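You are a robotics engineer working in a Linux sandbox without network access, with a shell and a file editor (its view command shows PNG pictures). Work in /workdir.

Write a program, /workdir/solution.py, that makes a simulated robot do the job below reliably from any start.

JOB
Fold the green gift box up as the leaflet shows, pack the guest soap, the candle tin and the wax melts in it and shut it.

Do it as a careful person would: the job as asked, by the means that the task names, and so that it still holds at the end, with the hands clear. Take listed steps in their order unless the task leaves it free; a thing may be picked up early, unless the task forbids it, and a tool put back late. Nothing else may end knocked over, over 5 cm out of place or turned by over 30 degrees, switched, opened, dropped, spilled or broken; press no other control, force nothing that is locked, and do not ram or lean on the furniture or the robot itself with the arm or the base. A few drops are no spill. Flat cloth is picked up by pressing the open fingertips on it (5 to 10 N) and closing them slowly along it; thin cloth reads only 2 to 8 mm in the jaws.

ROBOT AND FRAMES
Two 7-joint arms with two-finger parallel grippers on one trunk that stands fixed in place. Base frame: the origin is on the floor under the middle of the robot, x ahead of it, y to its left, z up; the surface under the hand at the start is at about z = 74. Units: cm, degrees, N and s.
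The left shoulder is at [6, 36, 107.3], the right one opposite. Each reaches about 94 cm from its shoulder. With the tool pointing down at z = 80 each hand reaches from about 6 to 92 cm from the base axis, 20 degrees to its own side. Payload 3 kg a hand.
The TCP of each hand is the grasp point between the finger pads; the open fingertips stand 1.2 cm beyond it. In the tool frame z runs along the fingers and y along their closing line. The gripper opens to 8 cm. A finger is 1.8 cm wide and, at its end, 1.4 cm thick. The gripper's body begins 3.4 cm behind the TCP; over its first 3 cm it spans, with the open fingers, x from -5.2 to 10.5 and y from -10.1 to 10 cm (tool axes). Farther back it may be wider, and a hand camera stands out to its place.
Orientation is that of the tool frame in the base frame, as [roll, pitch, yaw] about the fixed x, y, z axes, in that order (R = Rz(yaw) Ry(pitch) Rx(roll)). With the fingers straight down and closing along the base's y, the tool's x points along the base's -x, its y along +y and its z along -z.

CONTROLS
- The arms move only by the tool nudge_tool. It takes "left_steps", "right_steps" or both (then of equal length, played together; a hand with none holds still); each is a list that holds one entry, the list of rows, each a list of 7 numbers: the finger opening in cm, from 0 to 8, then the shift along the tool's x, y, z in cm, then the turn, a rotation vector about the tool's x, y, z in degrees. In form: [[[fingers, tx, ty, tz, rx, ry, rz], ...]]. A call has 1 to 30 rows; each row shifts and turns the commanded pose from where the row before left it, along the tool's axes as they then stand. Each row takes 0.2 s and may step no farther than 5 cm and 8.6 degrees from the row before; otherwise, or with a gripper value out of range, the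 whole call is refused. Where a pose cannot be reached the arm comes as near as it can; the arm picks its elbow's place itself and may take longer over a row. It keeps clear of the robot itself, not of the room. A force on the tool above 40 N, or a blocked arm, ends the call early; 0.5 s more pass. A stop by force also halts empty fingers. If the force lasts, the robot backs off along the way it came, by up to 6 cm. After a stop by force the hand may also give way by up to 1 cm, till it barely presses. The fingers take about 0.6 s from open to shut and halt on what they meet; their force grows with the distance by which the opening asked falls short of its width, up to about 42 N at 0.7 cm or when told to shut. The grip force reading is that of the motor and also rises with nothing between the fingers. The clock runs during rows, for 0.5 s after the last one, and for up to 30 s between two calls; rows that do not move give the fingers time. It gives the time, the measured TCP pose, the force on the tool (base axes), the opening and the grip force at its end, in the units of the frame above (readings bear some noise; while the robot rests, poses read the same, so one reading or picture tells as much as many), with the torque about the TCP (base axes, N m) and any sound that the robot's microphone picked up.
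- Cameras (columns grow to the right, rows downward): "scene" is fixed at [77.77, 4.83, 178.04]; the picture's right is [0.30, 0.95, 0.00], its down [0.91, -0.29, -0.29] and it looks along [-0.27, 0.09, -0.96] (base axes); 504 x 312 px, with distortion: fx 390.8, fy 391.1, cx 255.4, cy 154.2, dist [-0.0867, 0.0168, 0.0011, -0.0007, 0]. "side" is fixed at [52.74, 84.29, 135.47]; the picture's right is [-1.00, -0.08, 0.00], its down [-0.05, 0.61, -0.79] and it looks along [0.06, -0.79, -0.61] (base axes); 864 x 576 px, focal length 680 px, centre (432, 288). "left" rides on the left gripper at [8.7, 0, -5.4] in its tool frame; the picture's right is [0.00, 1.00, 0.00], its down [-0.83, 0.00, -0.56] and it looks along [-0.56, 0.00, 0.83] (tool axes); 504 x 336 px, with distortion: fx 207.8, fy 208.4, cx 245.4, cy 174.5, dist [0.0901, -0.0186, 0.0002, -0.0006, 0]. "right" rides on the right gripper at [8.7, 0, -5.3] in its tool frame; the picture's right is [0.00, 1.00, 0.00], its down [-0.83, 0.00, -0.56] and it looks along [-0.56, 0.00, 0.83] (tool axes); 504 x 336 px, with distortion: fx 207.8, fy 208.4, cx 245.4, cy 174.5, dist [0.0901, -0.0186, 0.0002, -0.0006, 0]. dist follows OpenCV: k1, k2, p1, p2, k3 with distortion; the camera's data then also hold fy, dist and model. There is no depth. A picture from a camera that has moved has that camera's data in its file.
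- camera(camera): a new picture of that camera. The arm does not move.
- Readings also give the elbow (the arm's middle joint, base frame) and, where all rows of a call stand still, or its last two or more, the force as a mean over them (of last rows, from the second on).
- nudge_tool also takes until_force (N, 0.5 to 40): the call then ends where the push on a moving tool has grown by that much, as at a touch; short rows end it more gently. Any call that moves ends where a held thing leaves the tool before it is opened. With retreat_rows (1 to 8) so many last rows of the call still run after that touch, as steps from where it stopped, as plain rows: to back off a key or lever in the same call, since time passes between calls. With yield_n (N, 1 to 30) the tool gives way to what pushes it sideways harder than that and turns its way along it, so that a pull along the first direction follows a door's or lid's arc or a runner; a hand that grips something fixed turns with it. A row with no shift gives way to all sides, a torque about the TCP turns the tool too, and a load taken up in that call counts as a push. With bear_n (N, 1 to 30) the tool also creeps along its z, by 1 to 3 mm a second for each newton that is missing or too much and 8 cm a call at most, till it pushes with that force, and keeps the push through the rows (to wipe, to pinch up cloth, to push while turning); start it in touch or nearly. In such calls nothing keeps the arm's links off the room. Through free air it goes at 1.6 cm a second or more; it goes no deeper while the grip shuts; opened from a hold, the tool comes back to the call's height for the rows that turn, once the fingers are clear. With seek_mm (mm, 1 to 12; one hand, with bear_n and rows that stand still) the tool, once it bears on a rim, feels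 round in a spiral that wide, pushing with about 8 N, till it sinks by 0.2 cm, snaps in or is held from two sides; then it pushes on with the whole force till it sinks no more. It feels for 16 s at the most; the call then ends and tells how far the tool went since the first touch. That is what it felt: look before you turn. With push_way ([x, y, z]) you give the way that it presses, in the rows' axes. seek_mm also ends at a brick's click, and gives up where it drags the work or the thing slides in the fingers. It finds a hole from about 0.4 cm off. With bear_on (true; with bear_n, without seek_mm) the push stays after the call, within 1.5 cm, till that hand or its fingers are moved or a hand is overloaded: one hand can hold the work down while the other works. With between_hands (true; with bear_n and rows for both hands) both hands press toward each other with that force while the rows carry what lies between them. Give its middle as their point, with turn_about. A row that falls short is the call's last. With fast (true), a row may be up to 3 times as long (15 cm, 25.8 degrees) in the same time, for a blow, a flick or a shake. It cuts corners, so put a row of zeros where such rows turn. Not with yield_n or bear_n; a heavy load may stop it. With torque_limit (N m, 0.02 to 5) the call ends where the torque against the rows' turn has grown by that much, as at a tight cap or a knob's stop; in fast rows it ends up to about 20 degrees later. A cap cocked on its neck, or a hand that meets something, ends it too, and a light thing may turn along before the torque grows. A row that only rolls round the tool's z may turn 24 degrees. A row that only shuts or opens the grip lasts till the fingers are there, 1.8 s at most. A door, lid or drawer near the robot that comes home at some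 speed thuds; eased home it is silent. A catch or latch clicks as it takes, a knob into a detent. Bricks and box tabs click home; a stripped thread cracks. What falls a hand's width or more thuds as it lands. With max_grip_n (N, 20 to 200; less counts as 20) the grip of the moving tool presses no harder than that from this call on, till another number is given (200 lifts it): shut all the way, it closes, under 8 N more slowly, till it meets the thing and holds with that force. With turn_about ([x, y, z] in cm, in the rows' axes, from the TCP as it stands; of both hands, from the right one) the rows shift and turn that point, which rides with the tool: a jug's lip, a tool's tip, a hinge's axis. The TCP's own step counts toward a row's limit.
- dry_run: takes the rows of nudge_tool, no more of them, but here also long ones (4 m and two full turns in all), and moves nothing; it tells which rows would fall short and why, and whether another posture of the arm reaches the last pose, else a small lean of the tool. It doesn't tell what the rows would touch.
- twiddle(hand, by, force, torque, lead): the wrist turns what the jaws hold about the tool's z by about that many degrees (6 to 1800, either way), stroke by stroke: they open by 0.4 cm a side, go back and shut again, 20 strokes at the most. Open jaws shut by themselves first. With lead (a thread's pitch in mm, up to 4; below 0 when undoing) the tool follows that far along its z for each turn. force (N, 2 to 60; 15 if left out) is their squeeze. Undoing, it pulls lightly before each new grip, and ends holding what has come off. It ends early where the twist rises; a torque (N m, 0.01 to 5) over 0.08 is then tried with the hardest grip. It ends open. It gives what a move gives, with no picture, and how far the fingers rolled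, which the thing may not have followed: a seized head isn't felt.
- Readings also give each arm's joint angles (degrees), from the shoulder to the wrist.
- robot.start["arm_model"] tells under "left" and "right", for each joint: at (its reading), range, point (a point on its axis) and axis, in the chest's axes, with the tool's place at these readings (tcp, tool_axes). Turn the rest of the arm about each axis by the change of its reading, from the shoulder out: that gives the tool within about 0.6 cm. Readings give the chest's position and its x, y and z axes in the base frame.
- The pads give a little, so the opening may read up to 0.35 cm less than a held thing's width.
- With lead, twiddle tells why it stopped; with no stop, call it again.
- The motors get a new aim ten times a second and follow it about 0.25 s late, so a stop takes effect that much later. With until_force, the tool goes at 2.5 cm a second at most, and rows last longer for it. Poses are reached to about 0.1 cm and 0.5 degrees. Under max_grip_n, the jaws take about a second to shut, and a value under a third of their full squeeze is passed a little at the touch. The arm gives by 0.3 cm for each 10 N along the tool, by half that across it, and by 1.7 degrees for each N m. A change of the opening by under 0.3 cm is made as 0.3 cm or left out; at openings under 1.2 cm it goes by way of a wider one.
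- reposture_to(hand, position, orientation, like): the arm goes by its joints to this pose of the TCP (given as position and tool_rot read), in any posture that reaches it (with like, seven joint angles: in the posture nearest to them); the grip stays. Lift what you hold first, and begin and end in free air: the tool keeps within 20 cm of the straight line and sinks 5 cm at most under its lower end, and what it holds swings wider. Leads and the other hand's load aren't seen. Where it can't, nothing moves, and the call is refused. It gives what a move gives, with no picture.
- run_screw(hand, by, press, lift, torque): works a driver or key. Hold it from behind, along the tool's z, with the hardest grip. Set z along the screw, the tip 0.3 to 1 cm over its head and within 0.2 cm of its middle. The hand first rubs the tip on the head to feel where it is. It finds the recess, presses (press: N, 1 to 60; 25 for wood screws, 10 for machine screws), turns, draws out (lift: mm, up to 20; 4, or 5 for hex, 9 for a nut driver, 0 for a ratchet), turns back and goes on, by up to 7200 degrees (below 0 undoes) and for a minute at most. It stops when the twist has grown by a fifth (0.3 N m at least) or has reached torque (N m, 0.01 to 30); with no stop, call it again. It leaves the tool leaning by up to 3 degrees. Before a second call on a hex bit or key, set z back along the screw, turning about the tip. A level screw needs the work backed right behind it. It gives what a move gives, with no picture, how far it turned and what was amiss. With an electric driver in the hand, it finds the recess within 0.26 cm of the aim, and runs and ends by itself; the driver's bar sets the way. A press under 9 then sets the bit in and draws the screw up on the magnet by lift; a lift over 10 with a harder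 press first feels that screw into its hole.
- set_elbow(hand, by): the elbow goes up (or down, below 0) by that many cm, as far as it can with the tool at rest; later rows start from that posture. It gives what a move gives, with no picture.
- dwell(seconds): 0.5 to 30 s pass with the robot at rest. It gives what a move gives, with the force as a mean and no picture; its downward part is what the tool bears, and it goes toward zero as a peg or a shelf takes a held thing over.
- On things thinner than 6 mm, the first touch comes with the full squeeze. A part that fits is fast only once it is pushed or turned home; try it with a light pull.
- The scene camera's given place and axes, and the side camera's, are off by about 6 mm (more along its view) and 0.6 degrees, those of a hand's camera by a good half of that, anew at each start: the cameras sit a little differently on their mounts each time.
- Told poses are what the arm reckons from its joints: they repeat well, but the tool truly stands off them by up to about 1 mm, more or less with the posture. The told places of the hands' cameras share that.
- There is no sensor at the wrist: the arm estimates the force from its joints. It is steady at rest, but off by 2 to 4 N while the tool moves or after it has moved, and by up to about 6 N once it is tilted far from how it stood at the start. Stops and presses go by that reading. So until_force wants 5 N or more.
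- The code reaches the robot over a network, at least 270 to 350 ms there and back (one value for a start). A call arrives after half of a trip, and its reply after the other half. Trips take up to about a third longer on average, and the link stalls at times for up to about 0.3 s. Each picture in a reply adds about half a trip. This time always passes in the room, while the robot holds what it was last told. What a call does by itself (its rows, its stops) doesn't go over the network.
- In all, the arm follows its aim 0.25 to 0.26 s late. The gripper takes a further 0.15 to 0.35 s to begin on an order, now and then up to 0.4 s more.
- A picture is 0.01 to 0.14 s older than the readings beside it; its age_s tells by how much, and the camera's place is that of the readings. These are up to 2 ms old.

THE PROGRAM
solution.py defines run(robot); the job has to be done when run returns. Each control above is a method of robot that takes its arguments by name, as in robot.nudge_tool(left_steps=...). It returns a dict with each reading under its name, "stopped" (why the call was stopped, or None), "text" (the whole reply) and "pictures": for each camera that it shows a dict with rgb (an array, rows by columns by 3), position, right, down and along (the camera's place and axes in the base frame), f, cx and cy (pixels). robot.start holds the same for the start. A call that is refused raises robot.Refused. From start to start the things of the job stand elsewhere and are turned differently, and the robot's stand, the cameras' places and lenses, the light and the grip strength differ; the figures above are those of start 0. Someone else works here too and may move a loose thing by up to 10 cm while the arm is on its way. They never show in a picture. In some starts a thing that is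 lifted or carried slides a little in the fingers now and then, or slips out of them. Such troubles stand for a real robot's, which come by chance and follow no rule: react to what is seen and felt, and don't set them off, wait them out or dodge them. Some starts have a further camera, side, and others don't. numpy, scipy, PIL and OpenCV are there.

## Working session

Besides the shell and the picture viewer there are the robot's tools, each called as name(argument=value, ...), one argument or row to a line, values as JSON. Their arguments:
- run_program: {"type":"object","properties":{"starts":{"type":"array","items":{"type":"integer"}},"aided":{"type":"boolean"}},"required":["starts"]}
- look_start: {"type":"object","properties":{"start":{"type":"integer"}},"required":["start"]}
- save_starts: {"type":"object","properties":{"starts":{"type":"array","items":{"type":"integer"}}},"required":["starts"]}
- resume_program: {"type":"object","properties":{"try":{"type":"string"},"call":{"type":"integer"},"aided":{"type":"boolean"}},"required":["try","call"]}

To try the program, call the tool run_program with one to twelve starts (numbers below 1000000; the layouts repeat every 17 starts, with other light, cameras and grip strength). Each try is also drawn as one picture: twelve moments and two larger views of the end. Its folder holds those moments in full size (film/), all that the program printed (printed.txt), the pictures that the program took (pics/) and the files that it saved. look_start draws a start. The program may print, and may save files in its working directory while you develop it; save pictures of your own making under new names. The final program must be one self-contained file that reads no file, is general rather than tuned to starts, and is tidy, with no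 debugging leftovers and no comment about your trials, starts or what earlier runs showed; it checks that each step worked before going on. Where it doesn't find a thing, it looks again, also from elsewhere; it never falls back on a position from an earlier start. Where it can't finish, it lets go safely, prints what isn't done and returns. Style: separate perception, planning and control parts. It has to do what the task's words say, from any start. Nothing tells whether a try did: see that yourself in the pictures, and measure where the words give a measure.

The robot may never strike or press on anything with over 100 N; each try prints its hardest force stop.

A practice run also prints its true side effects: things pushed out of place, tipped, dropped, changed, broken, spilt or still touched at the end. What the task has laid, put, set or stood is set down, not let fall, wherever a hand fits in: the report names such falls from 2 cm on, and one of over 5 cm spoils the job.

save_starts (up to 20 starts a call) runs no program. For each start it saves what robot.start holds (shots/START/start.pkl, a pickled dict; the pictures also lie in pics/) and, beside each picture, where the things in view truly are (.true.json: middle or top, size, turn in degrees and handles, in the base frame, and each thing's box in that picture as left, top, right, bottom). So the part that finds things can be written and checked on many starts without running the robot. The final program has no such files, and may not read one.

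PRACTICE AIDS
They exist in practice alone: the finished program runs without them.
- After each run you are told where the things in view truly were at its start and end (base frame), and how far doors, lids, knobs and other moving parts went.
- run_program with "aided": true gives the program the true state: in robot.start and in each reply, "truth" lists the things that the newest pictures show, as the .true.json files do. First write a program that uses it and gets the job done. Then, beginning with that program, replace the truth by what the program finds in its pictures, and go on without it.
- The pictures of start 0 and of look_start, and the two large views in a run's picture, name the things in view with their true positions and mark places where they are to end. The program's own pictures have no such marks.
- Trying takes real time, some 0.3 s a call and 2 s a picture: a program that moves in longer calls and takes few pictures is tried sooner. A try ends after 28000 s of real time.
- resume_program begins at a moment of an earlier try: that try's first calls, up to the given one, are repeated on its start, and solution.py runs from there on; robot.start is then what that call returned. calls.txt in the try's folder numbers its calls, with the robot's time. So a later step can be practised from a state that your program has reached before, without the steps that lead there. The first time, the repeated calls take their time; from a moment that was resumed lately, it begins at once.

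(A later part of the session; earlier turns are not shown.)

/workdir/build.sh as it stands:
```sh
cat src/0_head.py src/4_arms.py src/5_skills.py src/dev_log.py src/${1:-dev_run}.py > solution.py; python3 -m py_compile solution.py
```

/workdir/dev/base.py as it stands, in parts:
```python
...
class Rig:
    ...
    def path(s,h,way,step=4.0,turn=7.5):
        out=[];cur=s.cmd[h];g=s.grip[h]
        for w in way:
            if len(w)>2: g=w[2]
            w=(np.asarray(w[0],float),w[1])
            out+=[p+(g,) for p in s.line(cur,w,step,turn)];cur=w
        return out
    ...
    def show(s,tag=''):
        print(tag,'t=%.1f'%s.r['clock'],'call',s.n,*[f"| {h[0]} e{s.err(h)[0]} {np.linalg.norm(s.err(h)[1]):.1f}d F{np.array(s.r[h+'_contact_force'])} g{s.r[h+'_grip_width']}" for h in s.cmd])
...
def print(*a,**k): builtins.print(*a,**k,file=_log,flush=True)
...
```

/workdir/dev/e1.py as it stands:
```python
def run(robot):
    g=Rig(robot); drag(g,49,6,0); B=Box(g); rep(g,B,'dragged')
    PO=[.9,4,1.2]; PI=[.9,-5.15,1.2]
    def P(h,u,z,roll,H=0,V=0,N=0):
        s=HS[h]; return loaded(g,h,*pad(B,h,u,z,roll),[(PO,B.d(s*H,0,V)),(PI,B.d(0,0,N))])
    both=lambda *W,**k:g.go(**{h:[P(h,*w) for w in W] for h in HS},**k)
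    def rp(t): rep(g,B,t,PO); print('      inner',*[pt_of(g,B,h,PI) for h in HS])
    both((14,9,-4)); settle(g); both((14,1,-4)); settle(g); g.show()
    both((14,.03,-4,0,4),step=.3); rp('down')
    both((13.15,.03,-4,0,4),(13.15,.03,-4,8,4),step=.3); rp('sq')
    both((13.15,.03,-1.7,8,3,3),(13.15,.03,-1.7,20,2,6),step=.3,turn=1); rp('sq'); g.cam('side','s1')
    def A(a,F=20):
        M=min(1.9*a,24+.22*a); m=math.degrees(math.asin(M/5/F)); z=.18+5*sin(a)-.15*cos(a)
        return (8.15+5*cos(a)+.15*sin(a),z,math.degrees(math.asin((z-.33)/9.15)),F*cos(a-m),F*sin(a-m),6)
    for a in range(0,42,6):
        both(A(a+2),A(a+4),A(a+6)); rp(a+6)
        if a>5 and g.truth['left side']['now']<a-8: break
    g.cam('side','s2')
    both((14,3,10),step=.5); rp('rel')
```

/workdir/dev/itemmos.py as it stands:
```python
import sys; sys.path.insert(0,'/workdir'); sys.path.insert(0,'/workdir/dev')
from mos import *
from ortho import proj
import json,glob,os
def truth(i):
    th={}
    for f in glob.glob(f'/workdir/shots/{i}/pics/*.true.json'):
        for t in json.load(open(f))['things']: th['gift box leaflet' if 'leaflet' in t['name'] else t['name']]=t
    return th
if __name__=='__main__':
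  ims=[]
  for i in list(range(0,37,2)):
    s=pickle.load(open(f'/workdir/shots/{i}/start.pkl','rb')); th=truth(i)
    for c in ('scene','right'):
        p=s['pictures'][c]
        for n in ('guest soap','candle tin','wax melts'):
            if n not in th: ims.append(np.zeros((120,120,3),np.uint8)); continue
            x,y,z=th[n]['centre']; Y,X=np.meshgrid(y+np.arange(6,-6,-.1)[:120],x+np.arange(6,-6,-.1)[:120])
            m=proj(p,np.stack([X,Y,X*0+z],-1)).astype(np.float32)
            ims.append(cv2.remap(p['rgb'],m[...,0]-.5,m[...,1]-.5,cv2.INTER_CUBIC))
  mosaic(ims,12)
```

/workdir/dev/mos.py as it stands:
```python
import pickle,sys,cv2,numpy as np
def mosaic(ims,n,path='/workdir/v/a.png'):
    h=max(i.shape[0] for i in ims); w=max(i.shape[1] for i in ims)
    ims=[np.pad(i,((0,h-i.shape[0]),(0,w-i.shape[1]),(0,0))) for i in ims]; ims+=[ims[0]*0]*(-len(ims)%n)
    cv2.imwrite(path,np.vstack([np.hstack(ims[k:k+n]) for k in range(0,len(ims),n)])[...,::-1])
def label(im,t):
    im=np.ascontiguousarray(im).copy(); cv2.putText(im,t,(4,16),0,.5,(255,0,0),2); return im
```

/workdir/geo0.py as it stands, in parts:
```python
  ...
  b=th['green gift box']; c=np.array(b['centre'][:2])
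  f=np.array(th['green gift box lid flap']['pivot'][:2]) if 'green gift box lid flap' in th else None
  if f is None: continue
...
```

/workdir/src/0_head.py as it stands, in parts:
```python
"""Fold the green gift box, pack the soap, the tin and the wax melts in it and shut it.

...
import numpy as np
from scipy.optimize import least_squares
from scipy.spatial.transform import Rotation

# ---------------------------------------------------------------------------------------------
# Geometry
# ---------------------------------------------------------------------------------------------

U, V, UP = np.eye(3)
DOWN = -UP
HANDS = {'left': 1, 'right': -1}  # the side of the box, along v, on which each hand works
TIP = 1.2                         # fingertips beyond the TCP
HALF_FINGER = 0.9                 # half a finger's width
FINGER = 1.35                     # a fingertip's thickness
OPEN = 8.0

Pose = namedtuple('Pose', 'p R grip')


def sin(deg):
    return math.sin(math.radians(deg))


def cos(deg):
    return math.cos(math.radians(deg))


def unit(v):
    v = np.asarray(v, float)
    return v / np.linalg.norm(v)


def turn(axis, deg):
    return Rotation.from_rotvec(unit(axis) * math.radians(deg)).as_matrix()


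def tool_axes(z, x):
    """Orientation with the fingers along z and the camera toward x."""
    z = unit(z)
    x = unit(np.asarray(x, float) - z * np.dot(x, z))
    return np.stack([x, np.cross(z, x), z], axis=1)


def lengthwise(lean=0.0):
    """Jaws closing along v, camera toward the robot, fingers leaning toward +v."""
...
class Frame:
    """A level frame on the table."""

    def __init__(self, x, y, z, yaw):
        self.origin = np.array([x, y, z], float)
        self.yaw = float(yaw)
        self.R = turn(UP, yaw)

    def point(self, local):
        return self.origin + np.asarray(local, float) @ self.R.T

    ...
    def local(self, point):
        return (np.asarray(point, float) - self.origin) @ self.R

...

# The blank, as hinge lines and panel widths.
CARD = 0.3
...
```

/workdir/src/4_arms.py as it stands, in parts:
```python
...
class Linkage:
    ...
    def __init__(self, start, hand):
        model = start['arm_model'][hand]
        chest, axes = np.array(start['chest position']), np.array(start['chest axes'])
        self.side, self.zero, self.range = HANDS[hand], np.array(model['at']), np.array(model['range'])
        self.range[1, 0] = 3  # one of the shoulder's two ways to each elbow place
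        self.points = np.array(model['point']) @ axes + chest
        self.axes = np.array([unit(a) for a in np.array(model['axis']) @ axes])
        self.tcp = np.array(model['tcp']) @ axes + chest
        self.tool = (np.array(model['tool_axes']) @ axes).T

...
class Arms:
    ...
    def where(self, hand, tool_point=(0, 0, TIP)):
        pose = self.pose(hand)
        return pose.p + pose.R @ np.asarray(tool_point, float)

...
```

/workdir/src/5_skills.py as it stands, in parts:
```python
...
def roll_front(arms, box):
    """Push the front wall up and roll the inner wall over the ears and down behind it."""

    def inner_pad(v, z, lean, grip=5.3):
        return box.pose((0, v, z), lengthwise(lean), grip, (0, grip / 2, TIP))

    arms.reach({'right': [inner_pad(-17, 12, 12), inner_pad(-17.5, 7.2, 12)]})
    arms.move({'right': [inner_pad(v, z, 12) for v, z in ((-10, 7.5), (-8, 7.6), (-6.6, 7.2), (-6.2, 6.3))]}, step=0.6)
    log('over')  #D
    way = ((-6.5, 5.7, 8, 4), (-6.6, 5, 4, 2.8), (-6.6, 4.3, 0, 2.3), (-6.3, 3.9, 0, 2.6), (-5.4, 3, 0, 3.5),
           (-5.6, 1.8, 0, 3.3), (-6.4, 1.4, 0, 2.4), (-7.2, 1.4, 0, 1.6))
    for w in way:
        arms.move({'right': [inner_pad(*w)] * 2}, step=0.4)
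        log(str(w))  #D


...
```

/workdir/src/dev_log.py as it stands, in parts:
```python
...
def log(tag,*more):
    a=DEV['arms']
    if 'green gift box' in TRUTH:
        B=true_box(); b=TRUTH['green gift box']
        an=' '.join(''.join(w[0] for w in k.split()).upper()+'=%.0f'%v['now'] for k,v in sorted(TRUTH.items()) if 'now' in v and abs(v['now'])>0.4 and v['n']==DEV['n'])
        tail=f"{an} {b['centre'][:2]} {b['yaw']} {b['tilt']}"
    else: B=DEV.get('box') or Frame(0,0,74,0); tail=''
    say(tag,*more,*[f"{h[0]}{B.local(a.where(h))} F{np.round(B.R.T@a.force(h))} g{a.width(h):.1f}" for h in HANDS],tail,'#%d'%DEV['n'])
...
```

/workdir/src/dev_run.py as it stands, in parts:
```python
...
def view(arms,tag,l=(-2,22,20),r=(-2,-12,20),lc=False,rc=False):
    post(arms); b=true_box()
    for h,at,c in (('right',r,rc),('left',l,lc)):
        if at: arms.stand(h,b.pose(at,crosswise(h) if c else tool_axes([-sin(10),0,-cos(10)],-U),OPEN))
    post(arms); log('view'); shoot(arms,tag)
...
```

View /workdir/v/a.png

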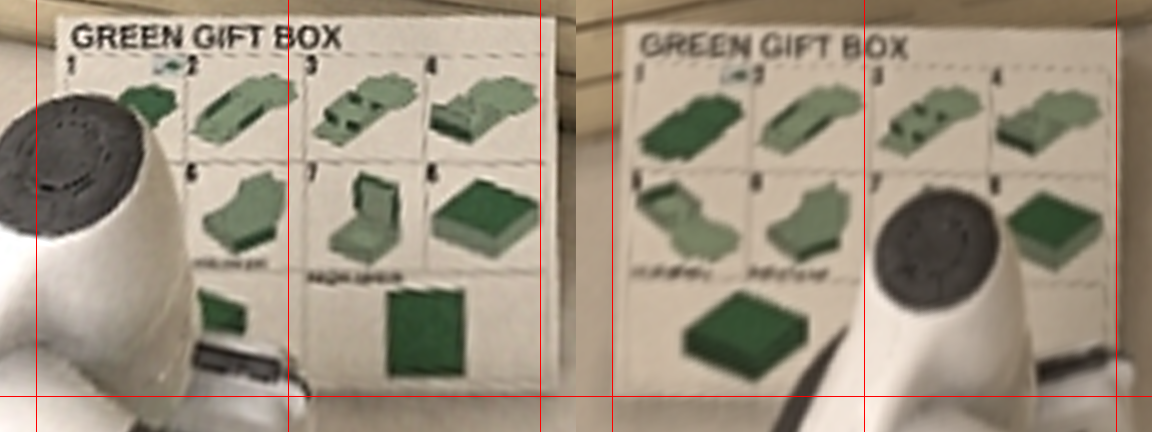

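```bash
cd /workdir; python3 - <<'E'
s=open('src/0_head.py').read()
a=s.index("# The blank, as hinge lines")
s=s[:a]+'''# ---------------------------------------------------------------------------------------------
# The things of the job
# ---------------------------------------------------------------------------------------------

CARD = 0.3
SIDE_HINGE, END_HINGE, WALL = 8.15, 8.65, 5.0
EAR_HINGE = 8.33
LID, FLAP = 16.31, 4.14
FLAP_HINGE = END_HINGE + WALL + LID
WING_HINGE, WING, WING_MIDDLE = 7.71, 4.19, 23.3

Panel = namedtuple('Panel', 'parent hinge outward corners')


def blank_panels():
    """The convex panels of the flat blank, parents first, each with the hinge that it turns on."""

    def strip(inner, half_inner, outer, half_outer):
        return [(-half_inner, inner), (half_inner, inner), (half_outer, outer), (-half_outer, outer)]

    panels = {
        'floor': (None, (0, 0), V, strip(-END_HINGE, SIDE_HINGE, END_HINGE, SIDE_HINGE)),
        'front wall': ('floor', (0, -END_HINGE), -V, strip(-END_HINGE, SIDE_HINGE, -13.65, SIDE_HINGE)),
        'wall top': ('front wall', (0, -13.65), -V, strip(-13.65, 7.85, -14.31, 7.85)),
        'inner wall': ('wall top', (0, -14.31), -V, strip(-14.31, 7.85, -19.25, 7.6)),
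        'back wall': ('floor', (0, END_HINGE), V, strip(END_HINGE, SIDE_HINGE, 13.65, SIDE_HINGE)),
        'lid': ('back wall', (0, 13.65), V, strip(13.65, WING_HINGE, FLAP_HINGE, WING_HINGE)),
        'flap': ('lid', (0, FLAP_HINGE), V, strip(FLAP_HINGE, 7.15, FLAP_HINGE + FLAP, 6.0))}
    for name, side in SIDES.items():
        def mirrored(*corners):
            return [(side * u, v) for u, v in corners]
        panels[name + ' side'] = ('floor', (side * SIDE_HINGE, 0), side * U, mirrored(
            (SIDE_HINGE, -EAR_HINGE), (13.15, -EAR_HINGE), (13.15, EAR_HINGE), (SIDE_HINGE, EAR_HINGE)))
        for ear, tip in ((' front ear', -14.25), (' back ear', 14.0)):
            end = np.sign(tip)
            panels[name + ear] = (name + ' side', (0, end * EAR_HINGE), end * V, mirrored(
                (8.45, end * EAR_HINGE), (13.0, end * EAR_HINGE), (13.0, tip - 2 * end), (12.0, tip), (8.45, tip)))
        panels[name + ' wing'] = ('lid', (side * WING_HINGE, 0), side * U, mirrored(
            (WING_HINGE, 14.3), (9.3, 14.9), (10.8, 16.5), (11.9, 19.0), (11.9, 27.7), (WING_HINGE, 29.3)))
    return {name: Panel(parent, np.r_[hinge, 0.0], outward, np.c_[corners, np.zeros(len(corners))])
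            for name, (parent, hinge, outward, corners) in panels.items()}


SIDES = {'far': 1, 'near': -1}
PANELS = blank_panels()


def both(panel):
    return [side + ' ' + panel for side in SIDES]


class Box(Frame):
    """Where the box lies, and the angle of each hinge that has been creased (0 flat, 90 square)."""

    def __init__(self, x, y, yaw, angles=()):
        super().__init__(x, y, yaw)
        self.angles = dict(angles)

    def __getitem__(self, hinge):
        return self.angles.get(hinge, 0.0)

    def folded(self, angles):
        return Box(*self.origin[:2], self.yaw, {**self.angles, **angles})

    def placements(self):
        """For each panel, the turn and the shift from the flat blank into the base frame."""
        placed = {None: (self.R, self.origin + CARD / 2 * UP)}
        for name, panel in PANELS.items():
            R, t = placed[panel.parent]
            fold = turn(np.cross(panel.outward, UP), self[name]) if name in self.angles else np.eye(3)
            placed[name] = (R @ fold, t + R @ (panel.hinge - fold @ panel.hinge))
        return [placed[name] for name in PANELS]


Kind = namedtuple('Kind', 'length width height round')
ITEMS = {'guest soap': Kind(7.0, 4.6, 2.2, False),
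         'candle tin': Kind(5.2, 5.2, 2.2, True),
         'wax melts': Kind(5.6, 3.8, 2.0, False)}

LEAFLET_WIDTH, LEAFLET_LEAN = 42.0, 27.0
'''
s=s.replace("def __init__(self, x, y, z, yaw):\n        self.origin = np.array([x, y, z], float)","def __init__(self, x, y, yaw):\n        self.origin = np.array([x, y, TABLE], float)")
s=s.replace("OPEN = 8.0\n","OPEN = 8.0\nTABLE = 74.0\n")
s=s.replace('''def turn(axis, deg):
    return Rotation.from_rotvec(unit(axis) * math.radians(deg)).as_matrix()''','''def turn(axis, deg):
    return cv2.Rodrigues(unit(axis) * math.radians(deg))[0]''')
s=s.replace("    return v / np.linalg.norm(v)\n","    return v / np.linalg.norm(v, axis=-1, keepdims=True)\n")
open('src/0_head.py','w').write(s)
E
cat > src/1_perception.py <<'E'


# ---------------------------------------------------------------------------------------------
# Perception: pictures
# ---------------------------------------------------------------------------------------------

class Picture:
    """A camera's picture, balanced so that the table is grey, with the camera's geometry."""

    def __init__(self, camera, data, mount=np.zeros(6)):
        self.camera, self.data = camera, data
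        self.remount(mount)
        rgb = cv2.GaussianBlur(np.asarray(data['rgb'], np.float32), (0, 0), 0.8)
        if camera in HANDS:
            rgb = rgb[:int(0.72 * len(rgb))]  # the fingers fill the rest
        light = rgb.sum(axis=2)
        rgb *= 180 / np.median(rgb[light >= np.percentile(light, 70)], axis=0)
        r, g, b = cv2.split(np.log(rgb + 8))
        self.red, self.yellow = r - g, g - b
        self.green = np.clip((g - r - 0.05) / 0.12, 0, 1)
        self.contrast = rgb[..., 1] - 1.3 * rgb[..., 0]

    def remount(self, mount):
        """Correct the camera's given place by a shift and a turn, both in its own axes."""
        axes = np.array([self.data['right'], self.data['down'], self.data['along']], float)
        self.position = np.array(self.data['position']) + mount[:3] @ axes
        self.axes = cv2.Rodrigues(np.radians(mount[3:]))[0] @ axes

    def project(self, points):
        data = self.data
        x, y, z = np.moveaxis((points - self.position) @ self.axes.T, -1, 0)
        z = np.maximum(z, np.hypot(x, y) / 2 + 1e-6)
        x, y = x / z, y / z
        k1, k2, p1, p2, k3 = data.get('dist', np.zeros(5))
        r2 = x * x + y * y
        gain = 1 + r2 * (k1 + r2 * (k2 + r2 * k3))
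        x, y = x * gain + 2 * p1 * x * y + p2 * (r2 + 2 * x * x), y * gain + p1 * (r2 + 2 * y * y) + 2 * p2 * x * y
        return np.stack([data['cx'] + data['f'] * x, data['cy'] + data.get('fy', data['f']) * y], axis=-1) - 0.5

    def read(self, layer, points):
        """A layer's values at a table of points; nan where they are out of view."""
        pixels = self.project(points).astype(np.float32)
        return cv2.remap(layer, pixels, None, cv2.INTER_LINEAR, borderValue=math.nan)


def level_grid(xs, ys, z):
    return np.stack(np.broadcast_arrays(xs[:, None], ys[None, :], z), axis=-1)


def search(template, pictures, around, span, turns, step):
    """The frame near another at which a template of green and plain points fits the pictures best."""
    shifts = level_grid(*[np.arange(-span, span + step / 2, step)] * 2, 0.0).reshape(-1, 1, 3)
    best = (-math.inf, around)
    for by in turns:
        frame, score = Frame(*around.origin[:2], around.yaw + by), 0
        for picture in pictures:
            green, plain = template(frame, picture)
            score += (np.nansum(picture.read(picture.green, green + shifts), axis=1)
                      - np.nansum(picture.read(picture.green, plain + shifts), axis=1))
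        top = np.argmax(score)
        if score[top] > best[0]:
            best = (score[top], Frame(*(frame.origin + shifts[top, 0])[:2], frame.yaw))
    return best


# ---------------------------------------------------------------------------------------------
# Perception: the box
# ---------------------------------------------------------------------------------------------

class Outline:
    """Points along the rims of the box's panels, and which of them a camera sees as green edges."""

    def __init__(self, spacing):
        self.bounds, rims = [], []
        for index, panel in enumerate(PANELS.values()):
            sides = np.roll(panel.corners, -1, axis=0) - panel.corners
            normals = unit(np.cross(sides, UP))
            normals *= np.sign(normals[0] @ (panel.corners[0] - panel.corners.mean(axis=0)))
            self.bounds.append((normals, np.sum(normals * panel.corners, axis=1)))
            for corner, side, normal in zip(panel.corners, sides, normals):
                count = round(np.linalg.norm(side) / spacing)
                rims += [(index, corner + side * (k + 0.5) / count, normal) for k in range(count)]
        self.panel, self.point, self.normal = map(np.array, zip(*rims))
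        beyond = self.point + 0.1 * self.normal
        self.cut = ~np.any([np.all(beyond @ normals.T < limits, axis=1) for normals, limits in self.bounds], axis=0)

    def depth(self, placements, eye, points):
        """How far before each point the line of sight meets the box; -inf where it misses."""
        nearest = np.full(len(points), -np.inf)
        for (R, t), (normals, limits) in zip(placements, self.bounds):
            start, sight = (eye - t) @ R, (points - eye) @ R
            part = (math.copysign(CARD / 2, start[2]) - start[2]) / (sight[:, 2] + 1e-9)
            hit = (part > 0) & np.all((start + part[:, None] * sight) @ normals.T < limits + 0.05, axis=1)
            nearest[hit] = np.maximum(nearest, (1 - part) * np.linalg.norm(sight, axis=1))[hit]
        return nearest

    @staticmethod
    def placed(placements, panel, points):
        R, t = map(np.array, zip(*placements))
        return np.einsum('nij,nj->ni', R[panel], points) + t[panel]

    def edges(self, box, picture):
        """Edges in sight: their panels, places on the blank, places in the room and ways out."""
        placements, eye = box.placements(), picture.position
        R = np.array([R for R, _ in placements])[self.panel]
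        face, normal = R[:, :, 2], np.einsum('nij,nj->ni', R, self.normal)
        sight = unit(self.placed(placements, self.panel, self.point) - eye)
        facing = -np.sum(face * sight, axis=1)
        flat = self.point + np.outer(np.sign(facing), CARD / 2 * UP)
        points = self.placed(placements, self.panel, flat)
        out = unit(np.cross(np.cross(face, normal), sight))
        out *= np.sign(np.sum(out * normal, axis=1))[:, None]
        inside, outside = np.split(self.depth(placements, eye, np.r_[points - 0.2 * out, points + 0.5 * out]), 2)
        bare = self.cut & (np.sum(normal * sight, axis=1) < -0.5) & (outside < 0)
        seen = (inside > -np.inf) & (inside < 1) & (abs(facing) > 0.1) & (bare | (outside == -np.inf))
        return self.panel[seen], flat[seen], points[seen], out[seen]


FINE, COARSE = Outline(0.7), Outline(2.0)


def edge_offsets(picture, points, out, reach):
    """How far from each point the green ends: nan out of view, inf where it doesn't within reach."""
    step = 0.08
    along = step * np.arange(-round(reach / step) - 3, round(reach / step) + 4)
    line = points[:, None] + along[:, None] * out[:, None]
    contrast, green = picture.read(picture.contrast, line), picture.read(picture.green, line)
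    drop = (contrast[:, :-2] - contrast[:, 2:])[:, 2:-2] * (green[:, :-6] > 0.5)
    drop *= 1 - 0.4 * (along[3:-3] / reach) ** 2
    peak = np.argmax(np.nan_to_num(drop), axis=1)
    near = abs(np.arange(drop.shape[1]) - peak[:, None]) <= 2
    weights = near * np.maximum(drop - 0.5 * drop.max(axis=1, keepdims=True), 1e-6)
    offsets = weights @ along[3:-3] / weights.sum(axis=1)
    found = (drop.max(axis=1) > 7) & (peak > 0) & (peak < drop.shape[1] - 1)
    return np.where(np.isnan(contrast).any(axis=1), np.nan, np.where(found, offsets, np.inf))


def agreement(box, pictures, reach=0.4):
    """For each edge point in view, from 1 where the picture bears it out to 0 where it doesn't."""
    offsets = np.concatenate([edge_offsets(p, *FINE.edges(box, p)[2:], reach) for p in pictures])
    return 1 / (1 + (offsets[~np.isnan(offsets)] / reach) ** 2)


def find_box(box, pictures, span, turns, step):
    """The box, folded as it is, wherever it best fits the pictures."""

    def template(frame, picture):
        _, _, points, out = COARSE.edges(Box(*frame.origin[:2], frame.yaw, box.angles), picture)
        return points - step * out, points + step * out

    _, frame = search(template, pictures, box, span, turns, step)
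    return Box(*frame.origin[:2], frame.yaw, box.angles)


def scan_hinge(box, pictures, hinge, highest):
    """The box with one hinge at whichever angle the pictures bear out best."""
    hinges = ['wall top', 'inner wall'] if hinge == 'inner wall' else [hinge]
    options = [box.folded(dict.fromkeys(hinges, angle)) for angle in range(0, highest + 1, 4)]
    return max(options, key=lambda option: np.sum(agreement(option, pictures) - 0.35))


def fit_box(box, pictures, reaches, mounts=None):
    """Fit the box's place and hinges to the green edges; given mounts, fit the cameras' too."""
    hinges, cameras = list(box.angles), list(mounts or ())
    guess = np.concatenate([box.origin[:2], [box.yaw], list(box.angles.values()), *(mounts[c] for c in cameras)])
    doubt = np.concatenate([[9, 9, 30], np.full(len(hinges), 4), np.full(6 * len(cameras), 0.15)])

    def unpack(values):
        for camera, mount in zip(cameras, values[3 + len(hinges):].reshape(-1, 6)):
            mounts[camera] = mount
            for picture in pictures:
                if picture.camera == camera:
                    picture.remount(mount)
        return Box(*values[:3], zip(hinges, values[3:]))

    def misses(values):
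        placements = unpack(values).placements()
        return np.concatenate([(values - guess) / doubt] + [
            np.sum((picture.project(FINE.placed(placements, panel, flat)) - target) * across, axis=1)
            for picture, panel, flat, target, across in matches])

    values = guess
    for reach in reaches:
        box, matches = unpack(values), []
        for picture in pictures:
            panel, flat, points, out = FINE.edges(box, picture)
            offsets = edge_offsets(picture, points, out, reach)
            found = np.isfinite(offsets)
            panel, flat, points, out = panel[found], flat[found], points[found], out[found]
            target = picture.project(points + offsets[found, None] * out)
            across = unit(picture.project(points + 0.1 * out) - picture.project(points))
            matches.append((picture, panel, flat, target, across))
        values = least_squares(misses, values, loss='soft_l1', f_scale=2 * reach, x_scale=doubt, max_nfev=6).x
    return unpack(values)


# ---------------------------------------------------------------------------------------------
# Perception: the table, the leaflet and the items
# ---------------------------------------------------------------------------------------------

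def find_table_edge(pictures, box):
    """The x of the table's near edge, where the yellower floor begins; None if it doesn't show."""
    xs = np.arange(box.origin[0] - 40, box.origin[0], 0.5)
    grid, steps = level_grid(xs, np.arange(-40.0, 50), TABLE), 0
    for picture in pictures:
        yellow = np.where(picture.read(picture.green, grid) > 0, np.nan, picture.read(picture.yellow, grid))
        steps += np.nansum(np.clip(yellow[:-3] - yellow[3:] - 0.02, 0, 0.06) * (yellow[3:] < 0.06), axis=1)
    return xs[np.argmax(steps)] + 0.75 if steps.max() > 0.8 else None


def find_leaflet(pictures, box):
    """The middle of the leaflet's lower edge, u pointing behind it; None if it doesn't show."""
    drawings = [(v, up, 1.3) for v in (-15, -5, 5, 15) for up in (14.3, 23)] + [(v, 5, 2.4) for v in (-10, 10)]
    patch = [(across, up) for across in (-1, 0, 1) for up in (-1, 0, 1)]
    green = [(v + a * size, up + b * size) for v, up, size in drawings for a, b in patch]
    plain = [(v + 5 * a, up + 4.4 * b) for v, up, _ in drawings for a, b in patch if a or b]
    sheet = np.array([V, U * sin(LEAFLET_LEAN) + UP * cos(LEAFLET_LEAN)])

    def template(frame, _):
        return frame.point(green @ sheet), frame.point(plain @ sheet)

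    _, frame = search(template, pictures, Frame(box.origin[0] + 30, box.origin[1] + 10, 0), 27, range(-40, 41, 5), 1.5)
    score, frame = search(template, pictures, frame, 2, range(-5, 6), 0.5)
    return frame if score > 25 else None


Sighting = namedtuple('Sighting', 'name frame misfit')


def find_items(picture, around, span, rest=0.0):
    """The items that a picture shows whole within a square, lying flat at a height over the table."""
    scale, height = 5, 2.1
    xs, ys = (middle + np.arange(-span, span, 1 / scale) for middle in around[:2])
    grid = level_grid(xs, ys, TABLE + rest + height / 2)
    red, yellow = picture.read(picture.red, grid), picture.read(picture.yellow, grid)
    warmth = np.where(red < -0.08, -0.1, red + yellow)
    coarse = np.clip(np.nan_to_num(warmth[::scale, ::scale]) * 500 + 50, 35, 255).astype(np.uint8)
    table = (cv2.resize(cv2.medianBlur(coarse, 15), warmth.shape[::-1]) - 50.0) / 500
    mask = ndimage.binary_fill_holes(warmth - table > 0.05).astype(np.uint8)
    mask = cv2.morphologyEx(mask, cv2.MORPH_OPEN, cv2.getStructuringElement(cv2.MORPH_ELLIPSE, (9, 9)))
    labels, count = ndimage.label(mask)
    unseen = ndimage.binary_dilation(np.isnan(red), iterations=2, border_value=1)
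    sightings = []
    for label in range(1, count + 1):
        blob = labels == label
        if not 15 < blob.sum() / scale ** 2 < 65 or unseen[blob].any():
            continue
        core = ndimage.binary_erosion(blob, iterations=5)
        rim_red, core_red = np.percentile(red[blob & ~core], 70), np.mean(red[core]) if core.any() else 0
        name = 'wax melts' if core_red > 0.25 else 'candle tin' if rim_red > 0.11 else 'guest soap'
        if core_red > 0.03:
            sightings.append(Sighting(name, *fit_item(ITEMS[name], grid[blob], picture.position)))
    return [sighting for sighting in sightings if sighting.misfit < 1]


def fit_item(kind, points, eye):
    """The frame of the item that would cover these points as seen from eye, and how ill it fits."""
    middle = points.mean(axis=0)
    smear = kind.height * (middle - eye) / (eye[2] - middle[2])
    angles = np.radians(np.arange(0, 180, 2))
    ways = np.stack([np.cos(angles), np.sin(angles), 0 * angles])
    widths = np.ptp(points @ ways, axis=0) - abs(smear @ ways)
    if kind.round:
        return Frame(*middle[:2], 0), np.std(widths) + abs(np.mean(widths) - kind.width) / 2
    apart = angles[:, None] - angles
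    errors = widths - (kind.length * abs(np.cos(apart)) + kind.width * abs(np.sin(apart)))
    misfits = np.std(errors, axis=1) + abs(np.mean(errors, axis=1)) / 2
    return Frame(*middle[:2], np.degrees(angles[np.argmin(misfits)])), misfits.min()
E
sed -i 's/^from scipy.optimize/from scipy import ndimage\nfrom scipy.optimize/' src/0_head.py
cat > dev/P.py <<'E'
import sys,time,pickle,json,glob; sys.path.insert(0,'/workdir/dev')
exec(open('/workdir/src/0_head.py').read()+open('/workdir/src/1_perception.py').read())
from mos import mosaic,label
from itemmos import truth
np.set_printoptions(precision=2,suppress=True,linewidth=200)
NAMES={'right side':'far side','left side':'near side','lid flap':'flap','right lid wing':'far wing','left lid wing':'near wing','right front ear':'far front ear','left front ear':'near front ear','right back ear':'far back ear','left back ear':'near back ear'}
def tbox(t):
    b=t['green gift box']; return Box(*b['centre'][:2],b['yaw'],{NAMES.get(k,k):v['now'] for k,v in t.items() if 'now' in v and abs(v['now'])>2})
def draw(box,p,reach=0.4,z=2):
    im=cv2.resize(np.ascontiguousarray(p.data['rgb'][:len(p.red)]),None,fx=z,fy=z,interpolation=cv2.INTER_CUBIC)
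    _,_,pts,out=FINE.edges(box,p); o=edge_offsets(p,pts,out,reach)
    for q,d in zip(p.project(pts),o):
        if not np.isnan(d): cv2.circle(im,tuple(int(v) for v in (q+.5)*z),1,(255,0,0) if np.isinf(d) else (0,255,255) if abs(d)<.15 else (255,255,0),-1)
    return im
def short(b): return ' '.join(''.join(w[0] for w in k.split()).upper()+'=%.0f'%v for k,v in sorted(b.angles.items()))
E
cat > dev/t_start.py <<'E'
from P import *
for i in map(int,sys.argv[1:]) if sys.argv[1:] else range(37):
    s=pickle.load(open(f'/workdir/shots/{i}/start.pkl','rb')); th={**truth((i+17)%34),**truth(i)}; T=tbox(th)
    pics=[Picture(c,s['pictures'][c]) for c in ('scene','left','right')]
    t0=time.time(); b=find_box(Box(60,5,0),pics,28,range(-180,180,6),2); t1=time.time(); b2=fit_box(b,pics,(2,1,.6))
    e=find_table_edge(pics,b2); l=find_leaflet(pics,b2); t2=time.time()
    le=''
    if l and 'gift box leaflet' in th:
        t=th['gift box leaflet']; le=np.r_[l.local(t['centre'])[:2]-[9.65,0],t['yaw']+90-l.yaw]
    its=[]
    for p in pics[::2]:
        its.append('|')
        for g in find_items(p,(60,-15),40): t=th[g.name]; its.append('%s%.1f/%d/%.1f'%(g.name[0],np.hypot(*(g.frame.origin-t['centre'])[:2]),0 if g.name[0]=='c' else (g.frame.yaw-t['yaw']+90)%180-90,g.misfit))
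    print(i,np.r_[(b2.origin-T.origin)[:2],b2.yaw-T.yaw],'%.2f'%np.mean(agreement(b2,pics,1)),e,l and np.r_[l.origin[:2],l.yaw],le,*its,'%.1f %.1f'%(t1-t0,t2-t1))
E
cd dev; python3 t_start.py
```

```text
0 [ 0.09  0.23 -0.29] 0.77 36.24447843452586 [ 75.49  27.83 -18.  ] [-0.97 -0.15  1.  ] | c0.9/0/0.5 w0.9/0/0.5 g1.1/0/0.5 | w0.0/-2/0.5 g0.7/0/0.4 1.6 1.0
1 [-0.23 -0.14  0.15] 0.73 35.315905149294665 [79.57 10.56  7.  ] [-0.1  -0.42 -2.  ] | g0.7/0/0.5 w0.6/0/0.8 | g0.2/0/0.4 c0.7/0/0.5 1.6 0.8
2 [ 0.51  0.13 -0.55] 0.43 29.7621336889108 [74.51 21.23 12.  ] [-0.32  0.65  0.  ] | g0.8/0/0.5 w0.7/2/0.6 | w0.6/0/0.5 c0.4/0/0.2 1.7 1.0
3 [-0.04 -0.29 -0.18] 0.66 40.314137444967855 [88.56 17.91  7.  ]  | g0.2/-5/0.5 w0.7/-1/0.8 | g0.2/1/0.5 w0.1/-5/0.3 1.6 1.1
4 [-0.09 -0.15  0.31] 0.61 31.156372209427104 [ 77.91  10.15 -12.  ] [-2.49 -0.06  0.  ] | w1.6/3/0.7 g1.7/0/0.5 | w0.5/-1/0.4 g0.6/2/0.5 1.6 0.9
5 [ 0.39 -0.5  -0.21] 0.72 35.04352581331579 [82.79  9.8   8.  ] [-0.6   1.15  1.  ] | g1.4/2/0.5 w1.5/3/0.7 | w1.0/-1/0.3 c1.2/0/0.4 1.7 1.1
6 [-0.09  0.12  0.32] 0.64 35.161765388760905 [ 79.91  14.12 -14.  ] [0.19 0.17 1.  ] | g0.5/4/0.5 w0.7/-3/0.6 | w0.4/1/0.3 c0.4/0/0.4 1.7 1.0
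7 [-0.11 -0.1  -0.52] 0.64 41.4401162983386 [79.19 27.5  -6.  ] [-1.97  0.7  -1.  ] | g1.4/1/0.5 w1.4/-3/0.7 | g0.1/-1/0.6 1.7 1.0
8 [-0.05 -0.24 -0.05] 0.75 44.60394207584137 [89.35 16.66  4.  ]  | w0.1/0/0.7 g0.2/2/0.5 | c0.3/0/0.5 w0.3/4/0.3 g0.5/0/0.5 1.6 0.9
9 [-0.19 -0.44 -0.52] 0.71 45.36397725677331 [87.11 23.76 13.  ]  | g1.8/6/0.7 w1.8/-1/0.8 | g0.0/2/0.4 w0.1/-1/0.3 c0.2/0/0.4 1.7 0.9
10 [ 0.17 -0.36 -0.19] 0.93 40.31613089358085 [84.07 18.34  4.  ] [-0.69  0.13  0.  ] | c0.4/0/0.5 g0.7/2/0.5 w0.5/2/0.5 | g0.3/0/0.4 w0.1/0/0.4 1.6 1.0
11 [-0.23 -0.11  0.27] 0.79 39.32280094845712 [86.57 19.19 -5.  ]  | g47.8/-40/1.0 g1.6/0/0.4 w1.3/1/0.7 | g0.4/0/0.5 w0.5/-1/0.3 c0.5/0/0.5 1.7 1.0
12 [ 0.13  0.38 -0.89] 0.60 31.281348016801658 [76.53  5.28 12.  ]  | w1.1/-2/0.6 | g0.5/-1/0.4 1.7 0.9
13 [-0.27 -0.19  0.2 ] 0.50 30.380563656479353 [ 73.13  26.31 -16.  ]  | g0.3/-2/0.4 w0.4/0/0.7 | c0.3/0/0.3 w0.1/-2/0.4 1.9 0.9
14 [ 0.37  0.2  -0.18] 0.92 35.52392192913775 [73.77 11.4   0.  ] [-0.12  0.1   0.  ] | w0.4/2/0.7 g0.4/-2/0.6 | c0.6/0/0.5 w0.7/0/0.5 g0.9/4/0.4 1.8 0.9
15 [-0.26 -0.6   0.3 ] 0.83 44.89208658492588 [90.64 10.8  12.  ]  | g1.2/5/0.5 w1.3/0/0.5 | g0.6/1/0.4 c0.3/0/0.2 w0.8/-2/0.4 1.8 1.0
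16 [-0.5   0.54  0.16] 0.82 44.65471899175499 [87.9  19.84  0.  ]  | w1.4/-1/0.7 g1.1/1/0.5 | w0.6/-1/0.4 g0.7/3/0.5 1.8 0.7
17 [-0.1  -0.12  0.09] 0.52 36.05380459209081 [ 75.3   27.98 -16.  ] [-0.76 -0.56 -1.  ] | g41.2/-70/0.9 w1.8/-8/0.9 g1.1/4/0.5 | c0.2/0/0.5 w0.1/0/0.4 g0.2/0/0.4 1.6 1.1
18 [ 0.   -0.02  0.5 ] 0.68 35.05100611050776 [80.3  10.68  4.  ] [-0.83  0.01  1.  ] | g0.7/4/0.6 w0.7/2/0.8 | c0.3/0/0.4 w0.3/-2/0.4 1.7 1.1
19 [-0.3   0.   -0.98] 0.66 29.945440371938368 [74.7 22.1 11. ] [-0.68 -0.01  1.  ] | g0.1/0/0.4 w0.2/2/0.7 | w0.5/0/0.3 c0.6/0/0.3 1.8 1.1
20 [-0.31 -0.48 -0.46] 0.61 40.04085432602267 [87.79 18.72  6.  ]  | g24.8/79/0.8 g1.4/-1/0.5 w1.5/-1/0.7 | g0.3/-1/0.5 c0.2/0/0.5 w0.2/-1/0.3 1.6 1.1
21 [-0.34  0.35  0.25] 0.71 29.905022692871555 [ 75.16   9.15 -13.  ] [-0.03  1.66  1.  ] | w1.1/1/0.6 g1.2/0/0.5 | w0.5/1/0.4 g1.0/2/0.3 1.6 1.1
22 [ 0.07 -0.09 -0.53] 0.77 34.72058600870807 [82.97 10.21  9.  ] [-0.81  0.62  0.  ] | g0.5/2/0.5 w0.7/1/0.6 | w0.3/-1/0.2 c0.4/0/0.4 1.7 1.1
23 [-0.01  0.04  0.2 ] 0.82 35.242693912671726 [ 79.99  13.04 -13.  ] [-0.13  1.03  0.  ] | g1.0/2/0.3 w0.9/1/0.5 c0.8/0/0.5 | g0.7/0/0.5 w0.6/-1/0.4 c0.4/0/0.3 1.7 1.0
24 [ 0.35 -0.29  0.77] 0.50 41.895858731895665 [79.65 28.81 -8.  ] [-2.27 -0.38  1.  ] | w1.9/-1/0.6 | g0.8/1/0.5 c0.6/0/0.2 w0.6/-1/0.4 1.8 0.9
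25 [-0.39  0.22  0.13] 0.86 44.76050327986419 [89.01 16.62  4.  ]  | g0.4/0/0.6 | c0.1/0/0.5 w0.2/0/0.4 g0.5/-2/0.6 1.8 0.9
26 [-0.47  0.29 -0.36] 0.78 44.08062142701752 [85.33 24.49 12.  ]  | g1.5/2/0.4 w1.5/1/0.6 c1.3/0/0.6 | g0.8/0/0.3 w1.0/1/0.4 c1.2/0/0.4 1.8 0.9
27 [ 0.05 -0.09  0.1 ] 0.79 39.70350331266235 [83.45 18.61  3.  ] [-0.09 -0.01  1.  ] | g0.3/0/0.4 w0.1/0/0.6 | g0.5/2/0.4 w0.7/-2/0.5 1.8 1.1
28 [0.06 0.16 0.22] 0.72 40.61366000777916 [88.36 20.46 -6.  ]  | g1.6/0/0.4 w1.5/-1/0.7 | g0.1/-2/0.6 w0.2/-1/0.5 1.6 1.2
29 [-0.15 -0.44 -0.29] 0.85 29.50422437326398 [74.25  4.96 14.  ]  | w0.9/-2/0.6 c0.9/0/0.4 g1.1/15/0.9 | c0.2/0/0.5 g0.3/-1/0.5 1.5 1.1
30 [ 0.19 -0.08 -0.38] 0.75 29.33745081443903 [ 73.09  26.42 -16.  ]  | | g0.3/-2/0.4 c0.4/0/0.4 w0.6/-2/0.4 1.8 1.0
31 [ 0.02  0.2  -0.21] 0.81 35.66613996253284 [74.42 10.9   0.  ] [-0.77  0.6   0.  ] | g45.9/80/0.9 w0.7/2/0.6 g1.0/-2/0.3 | c0.4/0/0.5 w0.4/2/0.3 g0.3/-4/0.5 1.6 0.9
32 [-0.36 -0.17  0.23] 0.86 44.79484233599899 [92.04 12.23 13.  ]  | g0.3/3/0.5 w0.4/0/0.6 | g0.3/1/0.4 c0.4/0/0.2 w0.5/0/0.4 1.8 1.1
33 [0.31 0.24 0.31] 0.61 45.460368452616436 [88.71 17.04  1.  ]  | g22.1/-45/0.8 w1.2/1/0.7 g1.3/-5/0.6 | w0.7/3/0.3 g0.4/3/0.7 1.6 0.8
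34 [-0.09 -0.13  0.5 ] 0.60 35.5604995998489 [ 75.31  27.47 -18.  ] [-0.91  0.24  1.  ] | w0.7/0/0.7 g0.4/14/0.8 | w0.4/0/0.4 g0.3/0/0.5 1.7 0.9
35 [ 0.16 -0.27  0.21] 0.55 33.213041805557 [78.96 10.43  5.  ] [ 0.52 -0.02  0.  ] | g1.4/4/0.4 w1.5/-4/0.7 | c0.6/0/0.4 w0.6/-2/0.4 1.9 1.0
36 [ 0.16 -0.24 -0.4 ] 0.48 30.90660497798487 [75.16 22.36 13.  ] [-1.2  -0.47 -1.  ] | g1.4/-1/0.5 w1.6/-2/0.7 | w0.6/-2/0.4 c0.6/0/0.4 1.6 0.7
```

```bash
cd /workdir/dev; cat > t_tin.py <<'E'
from P import *
src=open('/workdir/src/1_perception.py').read()
exec(src[src.index('def find_items'):src.index('def fit_item')].replace("        if core_red > 0.03:","        DBG.append((grid[blob].mean(0),blob.sum()/25,rim_red,core_red,name,fit_item(ITEMS[name], grid[blob], picture.position)[1]))\n        if core_red > 0.03:"))
R={}
for i in range(37):
    s=pickle.load(open(f'/workdir/shots/{i}/start.pkl','rb')); th={**truth((i+17)%34),**truth(i)}
    for c in ('scene','right'):
        DBG=[]; find_items(Picture(c,s['pictures'][c]),(60,-15),40)
        for d in DBG:
            n=[n for n in ITEMS if np.hypot(*(d[0]-th[n]['centre'])[:2])<3]
            R.setdefault((c,n[0] if n else 'none'),[]).append([d[1],d[2],d[3],d[5]])
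np.set_printoptions(precision=3)
for k,v in R.items(): print(k,len(v),*np.percentile(v,[0,10,50,90,100],axis=0).T)
E
python3 t_tin.py
cat > t_box.py <<'E'
from P import *
S=[s for r in ('075','076','077') for s in pickle.load(open(f'/workdir/runs/{r}_start6/shots.pkl','rb'))]
mounts={h:np.zeros(6) for h in HANDS}
fl=[s for s in S if s['tag'] in('flat','flat2')]
pics=[Picture(c,s['pics'][c]) for s in fl for c in HANDS]; T=tbox(fl[0]['truth'])
t0=time.time(); b=fit_box(Box(T.origin[0]+1,T.origin[1]-1,T.yaw+2),pics,(2,1,.5,.3),mounts); print(mounts,b.origin-T.origin,b.yaw-T.yaw,np.mean(agreement(b,pics)),time.time()-t0)
ims=[draw(b,p) for p in pics[:2]]
NEW={'wings':both('wing'),'sides':both('side'),'back ears':both('back ear'),'ears':both('front ear'),'ends scooped':['inner wall','flap'],'front':['front wall','inner wall'],'tabs':['front wall','inner wall'],'open':['back wall','flap'],'shut':['back wall','lid','flap']}
for s in S:
    if s['tag'] not in NEW and s['tag']!='packed': continue
    t0=time.time(); T=tbox(s['truth']); pics=[Picture(c,s['pics'][c],mounts[c]) for c in HANDS]
    new=NEW.get(s['tag'],[]); b=b.folded({k:T[k]+8 for k in new}|({'wall top':T['wall top']} if 'inner wall' in new else {}))
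    b=find_box(b,pics,11,range(-15,16,5),1.5); b=fit_box(b,pics,(1.5,.8))
    for k in new: b=scan_hinge(b,pics,k,112)
    b=fit_box(b,pics,(.6,.3))
    print(s['tag'],(b.origin-T.origin)[:2],'%.1f %.2f'%(b.yaw-T.yaw,np.mean(agreement(b,pics))),'%.1fs'%(time.time()-t0)); print('    ',' '.join(''.join(w[0] for w in k.split()).upper()+'=%.0f/%.0f'%(v,T[k]) for k,v in sorted(b.angles.items())))
    if s['tag'] in('front','packed'): ims+=[draw(b,p) for p in pics]
mosaic(ims,2)
E
python3 t_box.py
```

```text
('scene', 'none') 93 [15.12  16.448 23.12  47.664 60.04 ] [0.008 0.016 0.049 0.077 0.106] [0.    0.016 0.043 0.074 0.109] [0.785 1.195 1.917 3.244 5.484]
('scene', 'candle tin') 31 [24.44 30.56 32.6  34.56 37.2 ] [0.044 0.068 0.091 0.114 0.14 ] [0.021 0.042 0.057 0.094 0.103] [0.409 0.537 1.572 1.738 1.778]
('scene', 'wax melts') 35 [30.04  34.64  37.64  41.632 44.16 ] [0.175 0.199 0.251 0.352 0.47 ] [0.459 0.49  0.534 0.58  0.607] [0.468 0.547 0.67  0.771 0.912]
('scene', 'guest soap') 36 [27.88 39.18 41.76 44.24 49.44] [0.01  0.016 0.029 0.045 0.054] [0.041 0.047 0.063 0.08  0.1  ] [0.307 0.378 0.485 0.74  1.298]
('right', 'wax melts') 33 [28.2   31.408 36.68  42.424 43.76 ] [0.33  0.375 0.542 0.653 0.676] [0.527 0.542 0.6   0.648 0.677] [0.234 0.284 0.367 0.46  0.517]
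('right', 'guest soap') 28 [36.92  39.628 44.92  55.06  59.6  ] [0.031 0.035 0.041 0.046 0.051] [0.056 0.061 0.07  0.08  0.082] [0.281 0.386 0.463 0.601 0.742]
('right', 'none') 8 [19.92  21.488 31.68  55.468 64.12 ] [0.017 0.021 0.058 0.079 0.093] [0.008 0.017 0.058 0.079 0.097] [1.237 1.454 2.141 2.778 3.195]
('right', 'candle tin') 27 [26.12  28.864 33.72  39.416 42.36 ] [0.132 0.14  0.177 0.208 0.23 ] [0.03  0.034 0.088 0.152 0.185] [0.151 0.195 0.4   0.51  0.52 ]
{'left': array([-0.12,  0.07,  0.26,  0.04,  0.24, -0.18]), 'right': array([-0.06,  0.07, -0.09, -0.05, -0.31,  0.02])} [0.04 0.08 0.  ] 0.12691839855566256 0.9841679466951854 0.36901378631591797
wings [0.06 0.08] 0.5 0.96 0.5s
     FW=88/91 NW=89/90
sides [ 0.05 -0.22] 0.5 0.72 0.6s
     FS=68/79 FW=88/90 NS=76/76 NW=89/90
back ears [0.03 0.08] -0.6 0.92 0.6s
     FBE=90/89 FS=72/76 FW=87/90 NBE=91/89 NS=75/74 NW=91/90
ears [0.11 0.09] -0.4 0.90 0.6s
     FBE=90/89 FFE=88/88 FS=76/77 FW=89/90 NBE=90/89 NFE=88/89 NS=75/74 NW=91/90
ends scooped [0.03 0.17] -0.5 0.91 0.9s
     FBE=90/89 FFE=87/88 FS=76/77 FW=90/90 F=21/20 IW=8/21 NBE=90/88 NFE=88/89 NS=75/74 NW=91/90 WT=9/0
front [-0.    0.12] -0.5 0.93 0.7s
     FBE=90/89 FFE=87/88 FS=76/77 FW=90/90 F=21/20 FW=38/38 IW=12/22 NBE=89/88 NFE=89/89 NS=75/74 NW=90/90 WT=10/0
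tabs [0.47 0.13] 0.5 0.78 0.8s
     FBE=88/88 FFE=87/90 FS=93/89 FW=95/91 F=17/20 FW=111/89 IW=42/89 NBE=89/88 NFE=84/90 NS=89/89 NW=90/90 WT=41/90
open [0.43 0.17] 0.3 0.81 0.7s
     BW=33/33 FBE=88/88 FFE=72/90 FS=93/89 FW=91/91 F=60/61 FW=87/89 IW=47/90 NBE=90/88 NFE=83/90 NS=89/89 NW=90/90 WT=54/89
packed [0.07 0.1 ] -0.5 0.74 0.5s
     BW=33/33 FBE=89/88 FFE=72/0 FS=88/89 FW=93/91 F=63/61 FW=88/89 IW=41/90 NBE=90/88 NFE=83/90 NS=87/89 NW=88/90 WT=47/89
shut [0.49 0.03] 0.5 0.78 0.9s
     BW=29/33 FBE=85/88 FFE=72/90 FS=93/89 FW=94/90 F=45/40 FW=89/89 IW=45/90 L=38/34 NBE=86/88 NFE=84/90 NS=89/89 NW=90/90 WT=53/89
```

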